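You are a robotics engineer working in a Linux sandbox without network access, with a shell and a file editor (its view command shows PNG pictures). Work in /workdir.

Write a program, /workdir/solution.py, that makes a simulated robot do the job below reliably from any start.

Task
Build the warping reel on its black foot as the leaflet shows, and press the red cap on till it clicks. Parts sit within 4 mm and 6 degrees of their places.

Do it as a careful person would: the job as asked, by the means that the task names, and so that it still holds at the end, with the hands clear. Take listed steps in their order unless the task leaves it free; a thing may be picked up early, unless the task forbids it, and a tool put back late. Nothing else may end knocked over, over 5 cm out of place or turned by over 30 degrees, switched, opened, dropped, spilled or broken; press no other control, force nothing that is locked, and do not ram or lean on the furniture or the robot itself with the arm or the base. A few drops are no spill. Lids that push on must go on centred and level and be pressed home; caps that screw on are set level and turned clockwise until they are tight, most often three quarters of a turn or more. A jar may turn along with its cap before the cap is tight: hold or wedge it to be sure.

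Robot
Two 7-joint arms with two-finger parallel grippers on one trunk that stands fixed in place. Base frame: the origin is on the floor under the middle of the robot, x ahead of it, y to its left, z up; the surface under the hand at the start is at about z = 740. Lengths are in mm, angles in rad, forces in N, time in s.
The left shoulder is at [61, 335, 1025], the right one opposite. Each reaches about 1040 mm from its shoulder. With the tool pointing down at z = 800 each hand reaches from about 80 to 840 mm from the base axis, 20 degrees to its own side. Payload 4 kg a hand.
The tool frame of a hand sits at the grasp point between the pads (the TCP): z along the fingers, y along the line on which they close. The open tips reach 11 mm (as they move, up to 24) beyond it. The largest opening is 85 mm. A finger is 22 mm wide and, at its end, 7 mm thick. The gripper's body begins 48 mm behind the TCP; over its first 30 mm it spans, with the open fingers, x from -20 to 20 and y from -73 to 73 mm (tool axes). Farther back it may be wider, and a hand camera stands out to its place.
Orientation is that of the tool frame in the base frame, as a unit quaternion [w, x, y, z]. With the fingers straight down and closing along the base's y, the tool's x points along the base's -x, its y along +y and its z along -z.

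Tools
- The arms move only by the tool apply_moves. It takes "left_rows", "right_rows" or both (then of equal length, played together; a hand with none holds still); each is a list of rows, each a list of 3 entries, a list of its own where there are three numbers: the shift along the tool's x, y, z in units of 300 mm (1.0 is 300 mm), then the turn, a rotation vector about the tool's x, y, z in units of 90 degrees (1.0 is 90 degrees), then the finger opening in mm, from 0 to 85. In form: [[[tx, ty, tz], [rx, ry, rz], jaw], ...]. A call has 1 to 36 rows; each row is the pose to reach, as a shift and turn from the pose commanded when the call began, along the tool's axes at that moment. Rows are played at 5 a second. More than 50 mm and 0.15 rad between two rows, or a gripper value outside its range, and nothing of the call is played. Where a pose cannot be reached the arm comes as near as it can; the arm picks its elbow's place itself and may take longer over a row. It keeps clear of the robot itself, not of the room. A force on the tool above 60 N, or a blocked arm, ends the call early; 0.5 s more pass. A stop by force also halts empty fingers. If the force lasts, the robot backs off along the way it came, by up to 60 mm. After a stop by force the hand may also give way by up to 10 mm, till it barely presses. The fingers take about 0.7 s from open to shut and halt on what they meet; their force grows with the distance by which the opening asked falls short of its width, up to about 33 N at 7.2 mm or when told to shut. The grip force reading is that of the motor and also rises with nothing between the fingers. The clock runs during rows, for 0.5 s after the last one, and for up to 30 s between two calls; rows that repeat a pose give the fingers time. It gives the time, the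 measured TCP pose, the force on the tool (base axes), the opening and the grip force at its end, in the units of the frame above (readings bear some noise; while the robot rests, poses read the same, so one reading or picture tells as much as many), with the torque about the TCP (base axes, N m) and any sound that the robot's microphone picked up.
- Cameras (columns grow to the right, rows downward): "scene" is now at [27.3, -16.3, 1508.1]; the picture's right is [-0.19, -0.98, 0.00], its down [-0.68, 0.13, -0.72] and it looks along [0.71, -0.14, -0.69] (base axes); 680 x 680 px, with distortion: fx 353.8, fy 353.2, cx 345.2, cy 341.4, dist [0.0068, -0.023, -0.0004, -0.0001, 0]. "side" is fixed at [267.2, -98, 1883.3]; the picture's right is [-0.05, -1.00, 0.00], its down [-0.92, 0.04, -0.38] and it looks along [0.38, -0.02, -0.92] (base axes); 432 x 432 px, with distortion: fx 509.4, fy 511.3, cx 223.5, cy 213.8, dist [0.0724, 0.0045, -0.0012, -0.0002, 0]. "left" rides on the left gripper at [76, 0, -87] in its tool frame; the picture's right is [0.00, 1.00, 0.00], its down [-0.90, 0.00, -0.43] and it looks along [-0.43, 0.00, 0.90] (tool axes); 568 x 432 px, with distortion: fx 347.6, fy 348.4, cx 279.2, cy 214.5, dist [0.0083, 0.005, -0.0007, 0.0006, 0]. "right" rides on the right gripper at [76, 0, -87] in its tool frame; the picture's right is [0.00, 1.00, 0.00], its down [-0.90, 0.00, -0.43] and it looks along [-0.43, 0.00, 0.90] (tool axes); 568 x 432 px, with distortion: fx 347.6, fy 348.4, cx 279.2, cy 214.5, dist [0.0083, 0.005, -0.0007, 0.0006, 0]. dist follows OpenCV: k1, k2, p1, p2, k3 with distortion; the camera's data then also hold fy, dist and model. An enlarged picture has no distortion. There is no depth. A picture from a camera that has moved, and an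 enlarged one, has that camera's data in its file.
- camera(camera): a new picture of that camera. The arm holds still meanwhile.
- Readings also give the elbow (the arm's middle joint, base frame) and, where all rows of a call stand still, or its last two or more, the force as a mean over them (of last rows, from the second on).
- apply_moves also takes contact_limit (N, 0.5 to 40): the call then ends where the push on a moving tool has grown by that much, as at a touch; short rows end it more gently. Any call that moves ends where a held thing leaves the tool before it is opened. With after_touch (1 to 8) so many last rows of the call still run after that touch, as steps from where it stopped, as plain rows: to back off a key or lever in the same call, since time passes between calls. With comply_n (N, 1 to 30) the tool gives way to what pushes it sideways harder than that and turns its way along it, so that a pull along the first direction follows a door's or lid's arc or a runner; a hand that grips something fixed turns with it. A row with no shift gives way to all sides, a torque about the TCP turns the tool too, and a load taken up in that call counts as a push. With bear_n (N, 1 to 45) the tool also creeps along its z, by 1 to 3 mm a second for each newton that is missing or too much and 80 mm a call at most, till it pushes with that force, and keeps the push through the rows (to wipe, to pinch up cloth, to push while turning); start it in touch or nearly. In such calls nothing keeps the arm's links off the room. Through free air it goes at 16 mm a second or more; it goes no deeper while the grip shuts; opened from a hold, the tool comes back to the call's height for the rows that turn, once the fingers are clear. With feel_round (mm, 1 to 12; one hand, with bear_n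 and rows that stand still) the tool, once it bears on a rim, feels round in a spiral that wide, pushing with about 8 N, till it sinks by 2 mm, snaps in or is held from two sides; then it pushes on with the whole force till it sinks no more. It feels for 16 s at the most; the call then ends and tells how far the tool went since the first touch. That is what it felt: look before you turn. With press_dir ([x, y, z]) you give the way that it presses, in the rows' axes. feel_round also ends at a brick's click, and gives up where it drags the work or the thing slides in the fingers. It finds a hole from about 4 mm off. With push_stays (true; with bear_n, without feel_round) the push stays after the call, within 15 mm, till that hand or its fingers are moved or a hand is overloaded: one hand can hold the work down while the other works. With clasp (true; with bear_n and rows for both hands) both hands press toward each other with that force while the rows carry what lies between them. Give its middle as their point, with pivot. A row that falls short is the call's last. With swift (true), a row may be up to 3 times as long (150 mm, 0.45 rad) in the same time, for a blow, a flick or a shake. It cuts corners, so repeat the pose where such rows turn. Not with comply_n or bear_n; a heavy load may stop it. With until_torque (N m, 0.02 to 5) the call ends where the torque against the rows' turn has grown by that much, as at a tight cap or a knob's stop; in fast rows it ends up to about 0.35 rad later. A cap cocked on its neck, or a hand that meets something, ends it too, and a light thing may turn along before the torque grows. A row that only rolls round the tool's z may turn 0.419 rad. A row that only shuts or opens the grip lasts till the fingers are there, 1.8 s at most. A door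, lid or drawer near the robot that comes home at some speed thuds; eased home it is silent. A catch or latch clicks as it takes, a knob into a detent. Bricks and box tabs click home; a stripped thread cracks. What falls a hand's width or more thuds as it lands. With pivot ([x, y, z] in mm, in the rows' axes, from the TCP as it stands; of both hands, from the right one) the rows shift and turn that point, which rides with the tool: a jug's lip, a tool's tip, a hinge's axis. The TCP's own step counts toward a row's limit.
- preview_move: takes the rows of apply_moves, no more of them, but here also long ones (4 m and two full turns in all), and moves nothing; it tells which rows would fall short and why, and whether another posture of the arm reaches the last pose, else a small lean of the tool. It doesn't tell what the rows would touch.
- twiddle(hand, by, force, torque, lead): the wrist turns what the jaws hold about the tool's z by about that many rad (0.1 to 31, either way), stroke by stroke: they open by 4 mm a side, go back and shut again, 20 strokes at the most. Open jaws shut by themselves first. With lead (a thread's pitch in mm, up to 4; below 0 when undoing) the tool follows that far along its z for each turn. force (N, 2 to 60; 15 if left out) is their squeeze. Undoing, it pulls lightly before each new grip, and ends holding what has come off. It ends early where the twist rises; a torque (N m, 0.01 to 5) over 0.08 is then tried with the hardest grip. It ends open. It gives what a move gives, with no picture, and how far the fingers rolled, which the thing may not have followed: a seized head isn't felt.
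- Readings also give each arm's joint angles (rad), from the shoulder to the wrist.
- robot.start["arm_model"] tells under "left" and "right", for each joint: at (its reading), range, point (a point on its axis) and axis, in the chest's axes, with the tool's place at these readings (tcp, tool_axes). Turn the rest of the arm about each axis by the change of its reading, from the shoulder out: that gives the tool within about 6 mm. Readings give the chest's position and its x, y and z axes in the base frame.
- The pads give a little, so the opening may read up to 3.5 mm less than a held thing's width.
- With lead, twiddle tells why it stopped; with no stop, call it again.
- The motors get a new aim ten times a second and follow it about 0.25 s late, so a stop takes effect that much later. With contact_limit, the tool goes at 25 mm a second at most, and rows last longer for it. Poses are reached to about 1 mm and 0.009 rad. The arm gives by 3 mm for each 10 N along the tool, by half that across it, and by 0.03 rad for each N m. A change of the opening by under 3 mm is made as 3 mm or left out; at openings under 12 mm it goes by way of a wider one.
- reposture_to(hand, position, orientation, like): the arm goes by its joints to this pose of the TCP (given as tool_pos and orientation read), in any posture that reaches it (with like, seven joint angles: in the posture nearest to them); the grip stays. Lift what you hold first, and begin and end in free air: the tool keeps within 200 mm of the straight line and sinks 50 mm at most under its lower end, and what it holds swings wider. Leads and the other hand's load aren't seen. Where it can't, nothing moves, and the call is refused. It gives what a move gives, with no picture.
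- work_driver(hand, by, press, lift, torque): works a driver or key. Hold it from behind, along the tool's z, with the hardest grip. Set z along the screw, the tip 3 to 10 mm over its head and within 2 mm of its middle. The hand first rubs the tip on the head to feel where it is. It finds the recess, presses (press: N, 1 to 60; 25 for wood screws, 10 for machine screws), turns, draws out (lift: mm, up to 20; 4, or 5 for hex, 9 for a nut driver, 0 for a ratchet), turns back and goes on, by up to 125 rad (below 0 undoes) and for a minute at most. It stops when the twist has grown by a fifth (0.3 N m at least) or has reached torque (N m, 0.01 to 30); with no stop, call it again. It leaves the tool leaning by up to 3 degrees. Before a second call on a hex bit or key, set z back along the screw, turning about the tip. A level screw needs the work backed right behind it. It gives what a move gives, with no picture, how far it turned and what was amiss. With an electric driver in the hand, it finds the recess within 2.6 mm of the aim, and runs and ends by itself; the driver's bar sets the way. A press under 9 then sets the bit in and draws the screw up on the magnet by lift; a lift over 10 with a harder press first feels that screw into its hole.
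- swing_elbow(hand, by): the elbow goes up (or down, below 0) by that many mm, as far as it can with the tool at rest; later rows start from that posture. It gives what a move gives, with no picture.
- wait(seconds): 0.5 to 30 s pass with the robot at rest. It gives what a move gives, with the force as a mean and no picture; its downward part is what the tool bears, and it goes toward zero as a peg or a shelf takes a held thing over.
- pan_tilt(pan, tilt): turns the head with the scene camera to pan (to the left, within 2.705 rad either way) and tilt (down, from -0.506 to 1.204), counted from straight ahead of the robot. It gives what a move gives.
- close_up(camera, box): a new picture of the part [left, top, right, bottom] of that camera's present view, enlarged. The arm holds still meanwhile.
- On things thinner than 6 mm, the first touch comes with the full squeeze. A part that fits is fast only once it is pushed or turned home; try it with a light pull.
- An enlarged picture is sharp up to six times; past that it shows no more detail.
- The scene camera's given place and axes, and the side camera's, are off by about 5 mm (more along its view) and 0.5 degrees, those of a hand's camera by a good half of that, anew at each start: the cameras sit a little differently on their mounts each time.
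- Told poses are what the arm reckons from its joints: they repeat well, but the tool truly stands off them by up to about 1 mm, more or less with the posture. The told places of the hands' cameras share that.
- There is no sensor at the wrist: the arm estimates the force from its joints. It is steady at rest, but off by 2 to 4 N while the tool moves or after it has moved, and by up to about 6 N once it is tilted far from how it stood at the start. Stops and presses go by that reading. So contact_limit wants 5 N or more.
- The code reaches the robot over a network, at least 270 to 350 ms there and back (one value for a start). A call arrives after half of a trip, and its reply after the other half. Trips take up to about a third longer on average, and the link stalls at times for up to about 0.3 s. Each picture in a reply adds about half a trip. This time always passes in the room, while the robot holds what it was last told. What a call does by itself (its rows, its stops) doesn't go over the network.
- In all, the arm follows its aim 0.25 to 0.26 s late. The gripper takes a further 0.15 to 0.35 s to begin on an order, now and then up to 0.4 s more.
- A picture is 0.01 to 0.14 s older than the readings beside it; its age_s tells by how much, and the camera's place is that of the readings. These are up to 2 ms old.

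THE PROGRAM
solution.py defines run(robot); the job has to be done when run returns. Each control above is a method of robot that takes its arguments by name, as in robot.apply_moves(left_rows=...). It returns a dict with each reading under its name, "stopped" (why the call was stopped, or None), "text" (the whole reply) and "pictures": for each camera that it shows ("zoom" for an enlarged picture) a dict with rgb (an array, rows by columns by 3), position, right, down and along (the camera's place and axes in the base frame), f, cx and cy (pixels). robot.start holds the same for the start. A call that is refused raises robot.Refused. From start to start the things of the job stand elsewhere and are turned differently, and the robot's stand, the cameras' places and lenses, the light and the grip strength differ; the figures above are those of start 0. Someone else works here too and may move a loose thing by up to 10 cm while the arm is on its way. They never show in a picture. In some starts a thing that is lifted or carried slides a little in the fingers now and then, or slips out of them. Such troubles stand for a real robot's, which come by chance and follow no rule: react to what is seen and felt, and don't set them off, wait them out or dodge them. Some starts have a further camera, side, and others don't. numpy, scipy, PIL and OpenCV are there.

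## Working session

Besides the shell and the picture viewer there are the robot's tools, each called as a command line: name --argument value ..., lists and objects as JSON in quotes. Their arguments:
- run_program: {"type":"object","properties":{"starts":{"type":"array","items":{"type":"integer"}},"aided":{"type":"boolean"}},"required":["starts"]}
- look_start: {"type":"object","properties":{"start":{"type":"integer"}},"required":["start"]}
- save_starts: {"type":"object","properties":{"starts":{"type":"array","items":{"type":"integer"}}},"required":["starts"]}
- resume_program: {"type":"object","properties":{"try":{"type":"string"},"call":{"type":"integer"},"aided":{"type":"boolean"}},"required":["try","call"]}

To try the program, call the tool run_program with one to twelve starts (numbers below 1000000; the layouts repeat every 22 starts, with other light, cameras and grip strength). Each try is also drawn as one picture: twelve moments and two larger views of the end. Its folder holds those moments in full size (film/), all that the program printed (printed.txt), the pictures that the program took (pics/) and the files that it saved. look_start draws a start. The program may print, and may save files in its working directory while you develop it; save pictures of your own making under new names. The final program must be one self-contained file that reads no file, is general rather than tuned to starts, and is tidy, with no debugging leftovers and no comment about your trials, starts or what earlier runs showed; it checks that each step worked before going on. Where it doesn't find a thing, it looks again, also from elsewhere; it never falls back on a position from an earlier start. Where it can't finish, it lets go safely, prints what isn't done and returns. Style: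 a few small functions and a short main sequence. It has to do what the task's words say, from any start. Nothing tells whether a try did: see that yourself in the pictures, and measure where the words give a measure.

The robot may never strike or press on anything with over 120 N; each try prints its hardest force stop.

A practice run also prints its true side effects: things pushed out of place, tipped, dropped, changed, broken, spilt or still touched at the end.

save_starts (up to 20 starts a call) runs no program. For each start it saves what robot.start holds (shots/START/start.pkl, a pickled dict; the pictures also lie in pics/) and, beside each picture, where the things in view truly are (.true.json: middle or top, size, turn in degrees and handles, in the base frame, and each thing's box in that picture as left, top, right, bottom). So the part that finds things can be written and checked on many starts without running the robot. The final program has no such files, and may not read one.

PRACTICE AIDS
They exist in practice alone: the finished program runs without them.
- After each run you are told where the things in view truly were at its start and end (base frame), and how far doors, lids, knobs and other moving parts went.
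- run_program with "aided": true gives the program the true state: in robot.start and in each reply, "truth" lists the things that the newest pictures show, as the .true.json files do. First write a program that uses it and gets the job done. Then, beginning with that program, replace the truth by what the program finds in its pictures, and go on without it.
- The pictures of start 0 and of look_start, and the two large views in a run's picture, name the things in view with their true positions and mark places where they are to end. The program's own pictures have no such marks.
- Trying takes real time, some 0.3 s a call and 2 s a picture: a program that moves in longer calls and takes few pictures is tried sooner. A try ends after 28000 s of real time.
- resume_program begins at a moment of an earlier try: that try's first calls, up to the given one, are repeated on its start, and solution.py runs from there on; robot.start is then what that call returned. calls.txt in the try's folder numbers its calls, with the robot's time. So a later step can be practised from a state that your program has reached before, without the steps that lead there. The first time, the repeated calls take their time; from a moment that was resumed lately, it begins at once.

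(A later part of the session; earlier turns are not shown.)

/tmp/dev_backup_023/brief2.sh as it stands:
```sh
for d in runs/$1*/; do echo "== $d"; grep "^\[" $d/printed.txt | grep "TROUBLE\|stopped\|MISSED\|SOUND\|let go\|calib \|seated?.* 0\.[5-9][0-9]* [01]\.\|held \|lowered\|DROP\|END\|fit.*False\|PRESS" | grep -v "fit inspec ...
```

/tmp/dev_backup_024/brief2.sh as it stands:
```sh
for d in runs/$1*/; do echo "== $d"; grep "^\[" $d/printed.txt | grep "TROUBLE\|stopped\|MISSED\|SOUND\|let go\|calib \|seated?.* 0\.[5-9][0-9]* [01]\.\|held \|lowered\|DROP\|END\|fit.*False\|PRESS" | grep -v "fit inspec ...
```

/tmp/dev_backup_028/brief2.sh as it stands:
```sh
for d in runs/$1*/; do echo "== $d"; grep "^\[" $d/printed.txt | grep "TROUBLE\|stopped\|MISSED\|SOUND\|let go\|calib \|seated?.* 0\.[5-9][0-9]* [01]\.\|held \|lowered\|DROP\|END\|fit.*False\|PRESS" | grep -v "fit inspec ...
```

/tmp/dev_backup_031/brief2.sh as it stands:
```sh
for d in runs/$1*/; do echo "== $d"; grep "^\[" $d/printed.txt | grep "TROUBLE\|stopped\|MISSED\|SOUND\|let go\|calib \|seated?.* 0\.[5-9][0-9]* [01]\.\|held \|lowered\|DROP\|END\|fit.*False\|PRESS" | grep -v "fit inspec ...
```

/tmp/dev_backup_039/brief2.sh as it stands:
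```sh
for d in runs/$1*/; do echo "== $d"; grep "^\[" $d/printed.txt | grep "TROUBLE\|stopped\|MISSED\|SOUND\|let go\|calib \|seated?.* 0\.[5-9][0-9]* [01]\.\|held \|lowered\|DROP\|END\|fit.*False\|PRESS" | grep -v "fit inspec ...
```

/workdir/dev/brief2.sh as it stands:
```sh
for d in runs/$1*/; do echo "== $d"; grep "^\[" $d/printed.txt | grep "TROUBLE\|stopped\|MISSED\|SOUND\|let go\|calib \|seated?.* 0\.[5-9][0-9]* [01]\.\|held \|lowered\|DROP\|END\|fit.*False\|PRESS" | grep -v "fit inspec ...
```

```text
truly, at the end (base frame, mm): reel foot middle [671.0, -93.0, 841.0], turned -18.0 degrees; cross arm middle [672.0, -92.0, 783.0], turned -64.0 degrees; cross arm middle [671.0, -93.0, 783.0], turned 26.0 degrees; cross arm middle [671.0, -93.0, 921.0], turned -64.0 degrees; cross arm middle [672.0, -93.0, 921.0], turned 26.0 degrees; reel stave middle [722.0, -196.0, 852.0], turned -80.0 degrees; reel stave middle [775.0, -43.0, 852.0], turned -44.0 degrees; reel stave middle [621.0, 11.0, 852.0], turned -46.0 degrees; reel stave middle [568.0, -142.0, 852.0], turned -63.0 degrees; white bearing ring middle [671.0, -92.0, 770.0], turned 17.0 degrees; red end cap middle [671.0, -93.0, 941.0], turned 140.0 degrees; blue towel middle [590.0, 416.0, 766.0], its own corners [[534.0, 330.0, 749.0], [567.0, 385.0, 741.0], [625.0, 500.0, 741.0], [530.0, 380.0, 754.0]], 16% lying open; stave rack middle [650.0, -410.0, 752.0], turned -90.0 degrees
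seat x [670.9, -93.8, 740.0] yaw 0.0 lean [0.0, 0.0] True 0.73
[622s #253] seat [670.9 -93.8 921. ] at [610.4, -86.3, 985.8] head 26 tilt 35 [1.119, 0.89, 0.562, 0.923, 0.159, 1.19, -1.285]
[626s #254] over: off [ 0.3 -0.1 38.3]
[636s #256]    PRESS {'contact_limit': 16} [ 622.9 -116.5  954. ] [ 622.8 -116.6  954.1] [1.0, -0.3, -1.8] None
[644s #257]    PRESS {'contact_limit': 16} [ 622.9 -116.5  945.5] [ 622.6 -116.   944.5] [0.0, 0.1, -0.3] None
[645s #258] lowered: True off [-0.1  0.1 -0.5] [0.4, 0.7, -0.2]
[648s #261]    seated? cross arm [671.6, -93.9, 920.7] yaw 25.6 lean [0.2, 0.1] DOWN 0.82 1.0
[659s #264]    fit follow_foot foot [671.1, -91.1, 740.0] yaw 0.0 lean [-0.0, -0.0] True 0.67
[659s #264]    upright? True 1 [ 722. -195.] 0.83 lean [-2.6  0.7] 0.84 glint [1.2]
[659s #264]    upright? True 1 [620.  13.] 0.8 lean [ 4.5 -0.1] 0.8 glint [1.05]
[659s #264]    upright? True 1 [775. -42.] 0.74 lean [-0.  -0.4] 0.73 glint [1.12]
[659s #264]    upright? True 1 [ 567. -141.] 0.82 lean [-1.1  0.2] 0.82 glint [1.17]
[668s #268]    fit inspect rack [650.0, -408.1, 740.0] yaw 0.1 lean [0.0, -0.0] True 0.83
[668s #268] scan 2 cap sure
[668s #268]       cap [768.1, -445.0, 749.7] yaw -0.0 lean [-0.4, 0.4] True 0.77
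[668s #268]    CPU scan 3.5
[668s #268] TAKE cap [768.1, -445.0, 749.7] yaw -0.0 lean [-0.4, 0.4] at [764.6, -444.7, 768.3] head -3 tilt 20
[674s #270]    fit take cap [767.9, -444.8, 749.8] yaw 0.0 lean [-0.4, 0.3] True 0.73
[690s #280] took right 22.0 at [764.0, -444.6, 813.4] head -3 tilt 21 [-0.08, 0.942, 0.209, 1.21, -0.344, 0.661, 0.361]
[701s #282]    travel right [1.18, 1.25] 2 1.25 now 1.63 [0.414, 0.567, 0.127, 1.346, -0.166, 0.885, 0.239]
[701s #284] held cap [650.7, -100.9, 965.1] yaw 30.1 lean [-0.2, -0.2] moved [-0.1  0.8 -0.1] [ 0.  -0.2 -0. ] 0.66
[701s #284]    fit follow_foot foot [670.7, -91.4, 740.0] yaw -0.0 lean [-0.0, 0.0] True 0.76
[701s #284]    fit measure_seat x [670.3, -91.3, 740.0] yaw -0.0 lean [0.0, 0.0] True 0.83
[701s #284] seat [670.3 -91.3 941. ] at [647.6, -103.4, 984.1] head 27 tilt 20 [0.414, 0.567, 0.127, 1.346, -0.166, 0.885, 0.239]
[708s #288] over: off [ 0.1 -0.1 17.8]
[711s #289] lowered: True off [0.4 0.2 1.9] [-1.7, 1.3, 5.1]
[711s #290]    SOUND 'heard' snap ['heard: snap']
[713s #290]    PRESS {'bear_n': 14} [667.2 -93.9 958.5] [667.  -93.8 960.6] [-5.2, 0.4, 13.6] None
[715s #291]    PRESS {'bear_n': 2} [667.  -93.8 960.6] [667.1 -93.8 960.6] [-1.0, 2.0, 1.7] None
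[726s #295] END wall 1072 cpu 71

start 270: the program ran to its end; ended at 708 s after 293 calls; force stops 0; side effects: none; picture: runs/039_start270/film.png
truly, at the start (base frame, mm): 
truly, at the end (base frame, mm): reel foot middle [602.0, -113.0, 841.0], turned -28.0 degrees; cross arm middle [602.0, -113.0, 783.0], turned -84.0 degrees; cross arm middle [602.0, -113.0, 783.0], turned 5.0 degrees; cross arm middle [602.0, -114.0, 921.0], turned -84.0 degrees; cross arm middle [602.0, -114.0, 921.0], turned 5.0 degrees; reel stave middle [613.0, -228.0, 852.0], turned -56.0 degrees; reel stave middle [716.0, -104.0, 852.0], turned -74.0 degrees; reel stave middle [591.0, 1.0, 852.0], turned -49.0 degrees; reel stave middle [488.0, -123.0, 852.0], turned -44.0 degrees; white bearing ring middle [602.0, -113.0, 770.0], turned 27.0 degrees; red end cap middle [602.0, -113.0, 941.0], turned 64.0 degrees; blue towel middle [590.0, 466.0, 766.0], its own corners [[534.0, 380.0, 749.0], [567.0, 435.0, 741.0], [625.0, 550.0, 741.0], [530.0, 430.0, 754.0]], 16% lying open; stave rack middle [667.0, -367.0, 752.0], turned -82.0 degrees
ue 0.79
[592s #250] seat [ 601.3 -114.   921. ] at [545.3, -87.0, 983.8] head 5 tilt 35 [1.445, 0.754, 0.929, 1.395, -0.162, 0.812, -0.798]
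[602s #256] over: off [-0.1  0.5 38. ]
[613s #258]    PRESS {'contact_limit': 16} [ 548.8 -117.9  952.7] [ 548.9 -118.8  952.8] [3.4, -1.0, -0.2] None
[620s #259]    PRESS {'contact_limit': 16} [ 548.8 -117.9  944.1] [ 549.1 -118.6  943.8] [1.9, 1.2, 0.2] None
[622s #260] lowered: True off [-0.1 -0.2 -0.4] [1.8, -0.8, 2.2]
[626s #263]    seated? cross arm [602.1, -114.1, 920.8] yaw 5.0 lean [0.2, 0.2] DOWN 0.88 1.0
[638s #266]    fit follow_foot foot [600.4, -112.6, 740.0] yaw 0.0 lean [-0.0, 0.0] True 0.71
[638s #266]    upright? True 1 [ 612. -227.] 0.73 lean [-2.1  0.2] 0.73 glint [1.03]
[638s #266]    upright? True 1 [588.   2.] 0.81 lean [-1.1 -0.2] 0.81 glint [1.07]
[638s #266]    upright? True 1 [ 717. -102.] 0.6 lean [ 8.7 -1.2] 0.6 glint [1.09]
[638s #266]    upright? True 1 [ 486. -123.] 0.81 lean [-3.5  0.5] 0.8 glint [1.04]
[647s #270]    fit inspect rack [666.6, -365.5, 740.0] yaw 8.2 lean [-0.0, -0.0] True 0.72
[647s #270] scan 2 cap sure
[647s #270]       cap [693.8, -429.6, 756.2] yaw 0.0 lean [-1.1, 0.2] True 0.67
[647s #270]    CPU scan 2.9
[647s #270]    CPU plan 2.6
[647s #270] TAKE cap [693.8, -429.6, 756.2] yaw 0.0 lean [-1.1, 0.2] at [693.4, -429.2, 774.8] head -86 tilt 20
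[660s #272]    fit take cap [694.3, -429.0, 756.1] yaw -0.1 lean [-0.3, 0.4] True 0.72
[670s #277] took right 22.1 at [694.1, -428.4, 820.9] head -86 tilt 20 [0.199, 1.002, 0.424, 1.093, 0.002, 1.052, -1.471]
[683s #279]    travel right [1.12, 0.77] 2 1.12 now 1.29 [-0.077, 0.532, -0.74, 1.566, 0.557, 0.881, -0.497]
[683s #281] held cap [580.6, -118.4, 963.9] yaw 104.9 lean [-0.1, 0.4] moved [-0.7  1.  -0.7] [-0.2 -0.4  0. ] 0.64
[683s #281]    fit follow_foot foot [600.6, -112.7, 740.0] yaw 0.0 lean [-0.0, 0.0] True 0.8
[683s #281]    fit measure_seat x [600.0, -112.7, 740.0] yaw 0.0 lean [0.0, 0.0] True 0.8
[683s #281] seat [ 600.  -112.7  941. ] at [581.2, -119.4, 983.5] head 19 tilt 20 [-0.077, 0.532, -0.74, 1.566, 0.557, 0.881, -0.497]
[693s #287] over: off [ 0.1 -0.2 17.8]
[696s #288] lowered: True off [ 0.1 -0.2  1.8] [0.0, -0.6, 5.7]
[696s #289]    SOUND 'heard' snap ['heard: snap']
[698s #289]    PRESS {'bear_n': 14} [ 600.6 -113.8  959.1] [ 600.3 -113.7  961.5] [-3.3, -2.9, 14.3] None
[700s #290]    PRESS {'bear_n': 2} [ 600.3 -113.7  961.5] [ 600.5 -113.7  961.5] [1.1, 0.0, 1.3] None
[708s #293] END wall 1059 cpu 58

start 271: the program ran to its end; ended at 1539 s after 550 calls; force stops 0; side effects: none; picture: runs/039_start271/film.png
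truly, at the start (base frame, mm): reel foot middle [634.0, 35.0, 841.0], turned 57.0 degrees; cross arm middle [631.0, 232.0, 755.0], turned 162.0 degrees; cross arm middle [653.0, 307.0, 755.0], turned -3.0 degrees; cross arm middle [656.0, 362.0, 755.0], turned -3.0 degrees; cross arm middle [660.0, 418.0, 755.0], turned -3.0 degrees; reel stave middle [660.0, -180.0, 824.0], turned -90.0 degrees; reel stave middle [660.0, -240.0, 824.0], turned -90.0 degrees; reel stave middle [718.0, -180.0, 824.0], turned -90.0 degrees; reel stave middle [718.0, -240.0, 824.0], turned -90.0 degrees; white bearing ring middle [704.0, -299.0, 748.0], turned 29.0 degrees; red end cap middle [746.0, -132.0, 755.0], turned 137.0 degrees; stave rack middle [650.0, -210.0, 752.0], turned -90.0 degrees; arm board middle [655.0, 335.0, 743.0], turned -93.0 degrees
truly, at the end (base frame, mm): reel foot middle [619.0, 29.0, 841.0], turned 56.0 degrees; cross arm middle [620.0, 29.0, 783.0], turned 100.0 degrees; cross arm middle [619.0, 29.0, 783.0], turned 9.0 degrees; cross arm middle [619.0, 29.0, 921.0], turned -80.0 degrees; cross arm middle [620.0, 29.0, 921.0], turned 9.0 degrees; reel stave middle [639.0, -84.0, 852.0], turned -47.0 degrees; reel stave middle [733.0, 47.0, 852.0], turned -137.0 degrees; reel stave middle [600.0, 142.0, 852.0], turned -68.0 degrees; reel stave middle [506.0, 11.0, 852.0], turned -92.0 degrees; white bearing ring middle [619.0, 29.0, 770.0], turned 0.0 degrees; red end cap middle [619.0, 29.0, 941.0], turned 120.0 degrees; blue towel middle [590.0, 616.0, 766.0], its own corners [[534.0, 530.0, 749.0], [567.0, 585.0, 741.0], [625.0, 700.0, 741.0], [530.0, 580.0, 754.0]], 16% lying open; arm board middle [655.0, 334.0, 743.0], turned -93.0 degrees
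truly, parts that move: left window handle turns from 0 (shut) to 90 (open) degrees: 0 at the start, 0 to 0 on the way, 0 at the end
0.7, 29.0, 740.0] yaw -0.0 lean [0.0, 0.0] True 0.69
[1438s #509] seat [620.7  29.  921. ] at [570.8, -9.0, 981.1] head 9 tilt 35 [1.134, 0.579, 0.487, 1.524, 0.34, 0.737, -1.145]
[1444s #512] over: off [-0.  -0.1 37.9]
[1454s #514]    PRESS {'contact_limit': 16} [567.2  20.5 952.1] [567.5  20.9 952.7] [-1.6, 1.2, -0.2] None
[1462s #515]    PRESS {'contact_limit': 16} [567.2  20.5 943.5] [566.9  20.  944.1] [-1.6, 1.8, 1.0] None
[1463s #516] lowered: True off [0.1 0.1 0.2] [-1.9, 1.0, 3.6]
[1467s #519]    seated? cross arm [621.2, 28.7, 921.5] yaw 8.9 lean [0.2, -0.3] DOWN 0.85 1.0
[1476s #522]    fit follow_foot foot [620.3, 31.0, 740.0] yaw -0.0 lean [0.0, -0.0] True 0.59
[1476s #522]    upright? True 1 [599. 145.] 0.78 lean [-4. -1.] 0.62 glint [1.04]
[1476s #522]    upright? True 1 [507.  12.] 0.85 lean [-3.5  0. ] 0.81 glint [1.11]
[1476s #522]    upright? True 1 [641. -83.] 0.77 lean [-2.3  0.5] 0.8 glint [1.09]
[1476s #522]    upright? True 1 [735.  51.] 0.0 lean [ 5.6 -0.8] 0.18 glint [1.08]
[1487s #526]    fit inspect rack [649.8, -208.0, 740.0] yaw 0.5 lean [-0.0, -0.0] True 0.71
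[1487s #526] scan 2 cap sure
[1487s #526]       cap [745.7, -129.5, 756.3] yaw 0.1 lean [-0.8, -0.6] True 0.74
[1487s #526]    CPU scan 3.1
[1487s #526] TAKE cap [745.7, -129.5, 756.3] yaw 0.1 lean [-0.8, -0.6] at [741.8, -134.9, 774.8] head 55 tilt 21
[1493s #528]    fit take cap [745.3, -129.5, 756.2] yaw 0.1 lean [-0.2, -0.2] True 0.73
[1504s #534] took right 21.8 at [742.0, -134.9, 820.2] head 55 tilt 20 [0.108, 0.998, -0.141, 1.052, -0.169, 0.855, 0.887]
[1511s #535]    travel right [1.13, 1.19] 2 1.19 now 1.61 [0.546, 0.593, 0.017, 1.293, -0.089, 0.915, 0.215]
[1511s #537] held cap [602.1, 17.1, 965.1] yaw -14.7 lean [-0.7, -0.3] moved [-0.7  0.8 -0.2] [ 0.3 -0.6  0. ] 0.66
[1511s #537]    fit follow_foot foot [618.9, 30.8, 740.0] yaw -0.0 lean [0.0, -0.0] True 0.79
[1511s #537]    fit measure_seat x [618.9, 30.8, 740.0] yaw -0.0 lean [-0.0, -0.0] True 0.86
[1511s #537] seat [618.9  30.8 941. ] at [598.2, 12.4, 984.1] head 40 tilt 20 [0.546, 0.593, 0.017, 1.293, -0.089, 0.915, 0.215]
[1521s #543] over: off [-0.2 -0.1 17.6]
[1523s #544] lowered: True off [0.2 0.3 1.6] [-2.0, -0.8, 4.5]
[1523s #545]    SOUND 'heard' snap ['heard: snap']
[1525s #545]    PRESS {'bear_n': 14} [615.2  26.2 958.6] [614.9  26.1 960.8] [-6.5, -2.8, 13.5] None
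[1527s #546]    PRESS {'bear_n': 2} [614.9  26.1 960.8] [615.   26.1 960.8] [-1.8, 0.6, 1.8] None
[1539s #550] END wall 2492 cpu 411

start 272: the program ran to its end; ended at 756 s after 314 calls; force stops 0; side effects: none; picture: runs/039_start272/film.png
truly, at the start (base frame, mm): reel foot middle [688.0, 30.0, 841.0], turned -12.0 degrees; cross arm middle [657.0, 250.0, 755.0], turned 1.0 degrees; cross arm middle [656.0, 306.0, 755.0], turned 1.0 degrees; cross arm middle [655.0, 362.0, 755.0], turned 1.0 degrees; cross arm middle [654.0, 418.0, 755.0], turned 1.0 degrees; reel stave middle [677.0, -211.0, 824.0], turned -79.0 degrees; reel stave middle [689.0, -270.0, 824.0], turned -79.0 degrees; reel stave middle [734.0, -200.0, 824.0], turned -79.0 degrees; reel stave middle [746.0, -259.0, 824.0], turned -79.0 degrees; white bearing ring middle [622.0, -214.0, 750.0], turned -172.0 degrees; red end cap middle [536.0, -241.0, 749.0], turned -90.0 degrees; arm board middle [656.0, 334.0, 743.0], turned -89.0 degrees; stave rack middle [673.0, -243.0, 752.0], turned -79.0 degrees
truly, at the end (base frame, mm): reel foot middle [688.0, 30.0, 841.0], turned -12.0 degrees; cross arm middle [689.0, 30.0, 783.0], turned -54.0 degrees; cross arm middle [688.0, 30.0, 783.0], turned 36.0 degrees; cross arm middle [689.0, 30.0, 921.0], turned -54.0 degrees; cross arm middle [688.0, 30.0, 921.0], turned 36.0 degrees; reel stave middle [621.0, 122.0, 852.0], turned -43.0 degrees; reel stave middle [596.0, -38.0, 852.0], turned -47.0 degrees; reel stave middle [757.0, -63.0, 852.0], turned -59.0 degrees; reel stave middle [781.0, 98.0, 852.0], turned -59.0 degrees; white bearing ring middle [688.0, 31.0, 770.0], turned -128.0 degrees; red end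 cap middle [688.0, 30.0, 941.0], turned -74.0 degrees; blue towel middle [590.0, 616.0, 766.0], its own corners [[534.0, 530.0, 749.0], [567.0, 585.0, 741.0], [625.0, 700.0, 741.0], [530.0, 580.0, 754.0]], 16% lying open; arm board middle [656.0, 334.0, 743.0], turned -89.0 degrees
9s #265]    fit measure_seat x [688.1, 29.6, 740.0] yaw 0.0 lean [0.0, -0.0] True 0.71
[639s #265] seat [688.1  29.6 921. ] at [625.0, 22.8, 981.7] head 36 tilt 35 [1.306, 1.108, 1.487, 1.161, -0.682, 1.237, -0.817]
[648s #271] over: off [ 0.  -0.1 38. ]
[659s #273]    PRESS {'contact_limit': 16} [644.7  -1.  954.5] [644.6  -1.  954.6] [2.1, 2.2, -1.1] None
[666s #274]    PRESS {'contact_limit': 16} [644.7  -1.  946.2] [645.3  -1.1 946.5] [1.3, 1.8, 0.1] None
[668s #275] lowered: True off [-0.2 -0.3 -0.7] [0.8, 2.9, 2.0]
[672s #278]    seated? cross arm [688.5, 29.5, 920.6] yaw 36.4 lean [0.2, 0.1] DOWN 0.9 1.0
[683s #281]    fit follow_foot foot [687.1, 29.8, 740.0] yaw 0.0 lean [-0.0, 0.0] True 0.69
[683s #281]    upright? True 1 [755. -64.] 0.79 lean [ 2.4 -0.2] 0.8 glint [1.05]
[683s #281]    upright? True 1 [619. 123.] 0.82 lean [-1.1  0.1] 0.82 glint [1.08]
[683s #281]    upright? True 1 [780.  97.] 0.81 lean [ 3.  -0.3] 0.81 glint [1.01]
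[683s #281]    upright? True 1 [593. -38.] 0.82 lean [-2.3  0.2] 0.81 glint [1.11]
[692s #285]    fit inspect rack [672.7, -243.7, 740.0] yaw 11.2 lean [-0.0, -0.0] True 0.89
[692s #285] scan 2 cap sure
[692s #285]       cap [535.2, -241.7, 749.9] yaw -0.0 lean [0.0, 0.1] True 0.84
[692s #285]    CPU scan 3.3
[692s #285] TAKE cap [535.2, -241.7, 749.9] yaw -0.0 lean [0.0, 0.1] at [529.3, -243.9, 768.5] head 20 tilt 20
[698s #287]    fit take cap [535.2, -241.7, 750.2] yaw -0.0 lean [-0.1, -0.1] True 0.74
[715s #297] took right 21.9 at [529.5, -243.7, 813.7] head 20 tilt 20 [0.239, 0.562, 0.15, 2.087, -0.801, 0.223, 0.99]
[725s #299]    travel right [1.46, 1.06] 2 1.46 now 1.23 [0.782, 0.78, 0.648, 1.056, -0.595, 1.114, 0.431]
[725s #301] held cap [670.0, 15.5, 966.0] yaw 14.7 lean [-0.8, -0.2] moved [ 0.  -0.6 -0.3] [-0.2 -0.8  0. ] 0.69
[725s #301]    fit follow_foot foot [687.6, 29.4, 740.0] yaw -0.0 lean [0.0, -0.0] True 0.75
[725s #301]    fit measure_seat x [687.4, 29.4, 740.0] yaw 0.0 lean [-0.0, 0.0] True 0.85
[725s #301] seat [687.4  29.4 941. ] at [664.7, 12.3, 984.5] head 35 tilt 20 [0.782, 0.78, 0.648, 1.056, -0.595, 1.114, 0.431]
[735s #307] over: off [ 0.2  0.7 18.2]
[738s #308] lowered: True off [0.3 0.  1.9] [-1.7, -1.0, 6.8]
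[738s #309]    SOUND 'heard' snap ['heard: snap']
[740s #309]    PRESS {'bear_n': 14} [682.4  26.4 958. ] [682.2  26.2 960.3] [-4.2, -1.7, 12.6] None
[742s #310]    PRESS {'bear_n': 2} [682.2  26.2 960.3] [682.4  26.3 960.3] [-0.7, 0.4, 1.1] None
[756s #314] END wall 1118 cpu 67

start 273: the program ran to its end; ended at 778 s after 326 calls; force stops 0; side effects: none; picture: runs/039_start273/film.png
truly, at the start (base frame, mm): reel foot middle [673.0, 16.0, 841.0], turned -165.0 degrees; cross arm middle [544.0, 247.0, 755.0], turned -11.0 degrees; cross arm middle [655.0, 305.0, 755.0], turned -2.0 degrees; cross arm middle [658.0, 361.0, 755.0], turned -2.0 degrees; cross arm middle [660.0, 417.0, 755.0], turned -2.0 degrees; reel stave middle [672.0, -184.0, 824.0], turned -86.0 degrees; reel stave middle [677.0, -244.0, 824.0], turned -86.0 degrees; reel stave middle [730.0, -180.0, 824.0], turned -86.0 degrees; reel stave middle [735.0, -240.0, 824.0], turned -86.0 degrees; white bearing ring middle [563.0, -199.0, 750.0], turned -53.0 degrees; red end cap middle [567.0, -307.0, 753.0], turned -38.0 degrees; stave rack middle [665.0, -215.0, 752.0], turned -86.0 degrees; arm board middle [656.0, 333.0, 743.0], turned -92.0 degrees
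truly, at the end (base frame, mm): reel foot middle [673.0, 16.0, 841.0], turned -165.0 degrees; cross arm middle [673.0, 16.0, 783.0], turned -54.0 degrees; cross arm middle [673.0, 16.0, 783.0], turned 36.0 degrees; cross arm middle [673.0, 16.0, 921.0], turned -54.0 degrees; cross arm middle [673.0, 16.0, 921.0], turned 36.0 degrees; reel stave middle [741.0, -77.0, 852.0], turned -79.0 degrees; reel stave middle [766.0, 83.0, 852.0], turned -73.0 degrees; reel stave middle [606.0, 109.0, 852.0], turned -65.0 degrees; reel stave middle [580.0, -52.0, 852.0], turned -60.0 degrees; white bearing ring middle [673.0, 17.0, 770.0], turned -82.0 degrees; red end cap middle [673.0, 16.0, 941.0], turned 50.0 degrees; blue towel middle [590.0, 616.0, 766.0], its own corners [[534.0, 530.0, 749.0], [567.0, 585.0, 741.0], [625.0, 700.0, 741.0], [530.0, 580.0, 754.0]], 16% lying open; arm board middle [656.0, 333.0, 743.0], turned -92.0 degrees
    PRESS {'contact_limit': 16} [629.5 -14.6 953.8] [629.2 -13.9 953.5] [0.0, -0.1, 0.3] None
[692s #291]    PRESS {'contact_limit': 16} [629.5 -14.6 946. ] [629.1 -14.7 946.3] [2.8, 0.1, -0.3] None
[693s #292] lowered: True off [0.5 0.  2.1] [0.8, 1.1, 4.3]
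[698s #295]    let go [-0.   0.2 -3. ]
[698s #296]    seated? cross arm [672.0, 16.9, 922.1] yaw 36.4 lean [-0.4, -0.1] DOWN 0.84 1.0
[710s #299]    fit follow_foot foot [675.5, 15.8, 740.0] yaw 0.0 lean [0.0, 0.0] True 0.54
[710s #299]    upright? True 1 [748. -75.] 0.59 lean [-5.3  0.7] 0.6 glint [1.08]
[710s #299]    upright? True 1 [603. 106.] 0.84 lean [7.1 1.3] 0.72 glint [1.04]
[710s #299]    upright? True 1 [770.  83.] 0.79 lean [-7.9 -0.9] 0.7 glint [1.11]
[710s #299]    upright? True 1 [581. -51.] 0.85 lean [-1.6  0.5] 0.84 glint [1.12]
[718s #303]    fit inspect rack [665.3, -214.2, 740.0] yaw 4.5 lean [0.0, 0.0] True 0.88
[718s #303] scan 2 cap sure
[718s #303]       cap [566.8, -306.3, 754.2] yaw -119.7 lean [-9.1, -29.5] True 0.8
[718s #303]    CPU scan 3.1
[718s #303] TAKE cap [566.8, -306.3, 754.2] yaw -119.7 lean [-9.1, -29.5] at [560.8, -310.4, 772.5] head -67 tilt 22
[728s #305]    fit take cap [567.0, -306.4, 754.4] yaw -120.4 lean [-9.6, -29.1] True 0.7
[739s #311] took right 22.1 at [560.4, -310.6, 818.4] head -68 tilt 22 [0.319, 0.653, 0.593, 2.007, -1.236, 0.602, 0.014]
[750s #313]    travel right [1.23, 1.12] 2 1.23 now 1.26 [0.836, 0.733, 0.648, 1.15, -0.506, 1.038, 0.223]
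[750s #315] held cap [658.5, 5.4, 965.9] yaw -30.3 lean [1.9, 0.9] moved [1.2 0.  0.3] [-1.1  1.9  0. ] 0.69
[750s #315]    fit follow_foot foot [674.1, 15.9, 740.0] yaw -0.0 lean [0.0, 0.0] True 0.8
[750s #315]    fit measure_seat x [673.9, 15.9, 740.0] yaw 0.0 lean [0.0, 0.0] True 0.83
[750s #315] seat [673.9  15.9 941. ] at [651.2, 2.4, 984.4] head 25 tilt 20 [0.836, 0.733, 0.648, 1.15, -0.506, 1.038, 0.223]
[756s #318] over: off [ 0.1  0.3 18. ]
[756s #319]    stopped: stopped in row 10 (right hand): the force on the tool changed by as much as was asked; the commanded pose now 
[759s #319]    held at [673.8  16.  943.4] [-1.1, 1.8, 0.9]
[759s #319] lowered: True off [-0.   0.1  2.4] [-1.1, 1.8, 0.9]
[759s #320]    SOUND 'heard' snap ['heard: snap']
[761s #320]    PRESS {'bear_n': 14} [665.9  12.7 961.6] [665.9  12.6 960.4] [-5.8, -0.3, 13.9] [-0.2, -0.2, -80.0]
[763s #321]    PRESS {'bear_n': 2} [665.9  12.6 960.4] [666.   12.7 960.4] [-1.9, 1.6, 2.5] [-0.2, -0.2, -80.0]
[778s #326] END wall 1184 cpu 71
```

```bash
cd /workdir; bash dev/brief2.sh 039 | grep "==\|TROUBLE\|feel_round\|MISSED"; grep -c "NOD\|UNWOUND" runs/039*/printed.txt
```

```text
== runs/039_start264/
[163s #52]    PRESS {'bear_n': 9, 'feel_round': 2} [ 687.1 -139.2  952. ] [ 687.2 -139.2  873.2] [-2.5, 0.1, 3.2] None
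== runs/039_start265/
[191s #61]    PRESS {'bear_n': 9, 'feel_round': 2} [614.1 -55.3 953. ] [613.9 -55.5 873.2] [-0.6, 1.1, 1.1] None
== runs/039_start266/
[169s #55]    PRESS {'bear_n': 9, 'feel_round': 2} [ 643.1 -180.9  952.8] [ 642.6 -181.4  872.9] [-1.6, 0.9, 0.7] [-0.5, -0.6, -80.1]
[190s #64]    MISSED right [-4.1  2.3  5.4] [1.1 0.3 0.4] [-1.562, 0.215, -1.086, 1.855, 0.22, 0.923, -0.129] at [400.0, -560.0, 1030.0] hea
[270s #99] TROUBLE the cross arm is not where it was
== runs/039_start267/
== runs/039_start268/
== runs/039_start269/
[528s #211] TROUBLE the cross arm is not where it was
== runs/039_start270/
== runs/039_start271/
[172s #52]    PRESS {'bear_n': 9, 'feel_round': 2} [627.8  33.2 953.1] [627.9  32.7 873.4] [-0.3, -2.7, -2.2] None
[272s #98]    MISSED left [ 4.5  0.6 -4.2] [-0.4  0.5 -0. ] [0.368, 0.752, 0.471, 2.154, 0.695, -0.442, -0.778] at [601.1, 309.1, 783.3] hea
[280s #104] TROUBLE something is in the way of the fingers at the cross arm
[286s #106]    MISSED left [ 0.3 -2.8  5. ] [-0.9  0.   0.4] [-1.353, 0.169, -0.824, 1.84, 0.127, 0.927, -0.024] at [400.0, 560.0, 1030.0] h
[545s #230] TROUBLE the stave doesn't sit right
[598s #257] TROUBLE the stave doesn't go home
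[697s #313]    MISSED left [-3.8  2.7  1.9] [-0.3 -0.9  0.1] [0.197, 0.754, -0.182, 1.19, 0.033, 0.752, -0.204] at [736.1, 97.3, 946.8] head
[701s #315]    MISSED left [ 3.9 -5.4 -1.3] [1.3 1.1 0.1] [0.262, 0.689, -0.161, 1.368, 0.183, 0.593, -0.073] at [704.5, 85.1, 932.1] head -
[712s #324]    MISSED left [-2.1  4.4  1.6] [-1.2 -0.7 -0.4] [0.297, 0.859, -0.145, 0.972, 0.129, 1.016, -0.007] at [729.6, 81.3, 928.9] hea
[721s #329] TROUBLE the stave doesn't sit right
[1023s #393] TROUBLE there is no stave that can be taken
[1295s #452] TROUBLE there is no stave that can be taken
== runs/039_start272/
[523s #218] TROUBLE the cross arm slipped out of the fingers
== runs/039_start273/
[154s #52]    PRESS {'bear_n': 9, 'feel_round': 2} [666.6  13.4 953.6] [666.5  13.2 873.8] [-1.5, 0.8, 1.8] [-0.2, -0.2, -80.0]
[594s #256] TROUBLE the cross arm slipped out of the fingers
runs/039_start264/printed.txt:0
runs/039_start265/printed.txt:0
runs/039_start266/printed.txt:0
runs/039_start267/printed.txt:0
runs/039_start268/printed.txt:0
runs/039_start269/printed.txt:1
runs/039_start270/printed.txt:0
runs/039_start271/printed.txt:0
runs/039_start272/printed.txt:0
runs/039_start273/printed.txt:0
```

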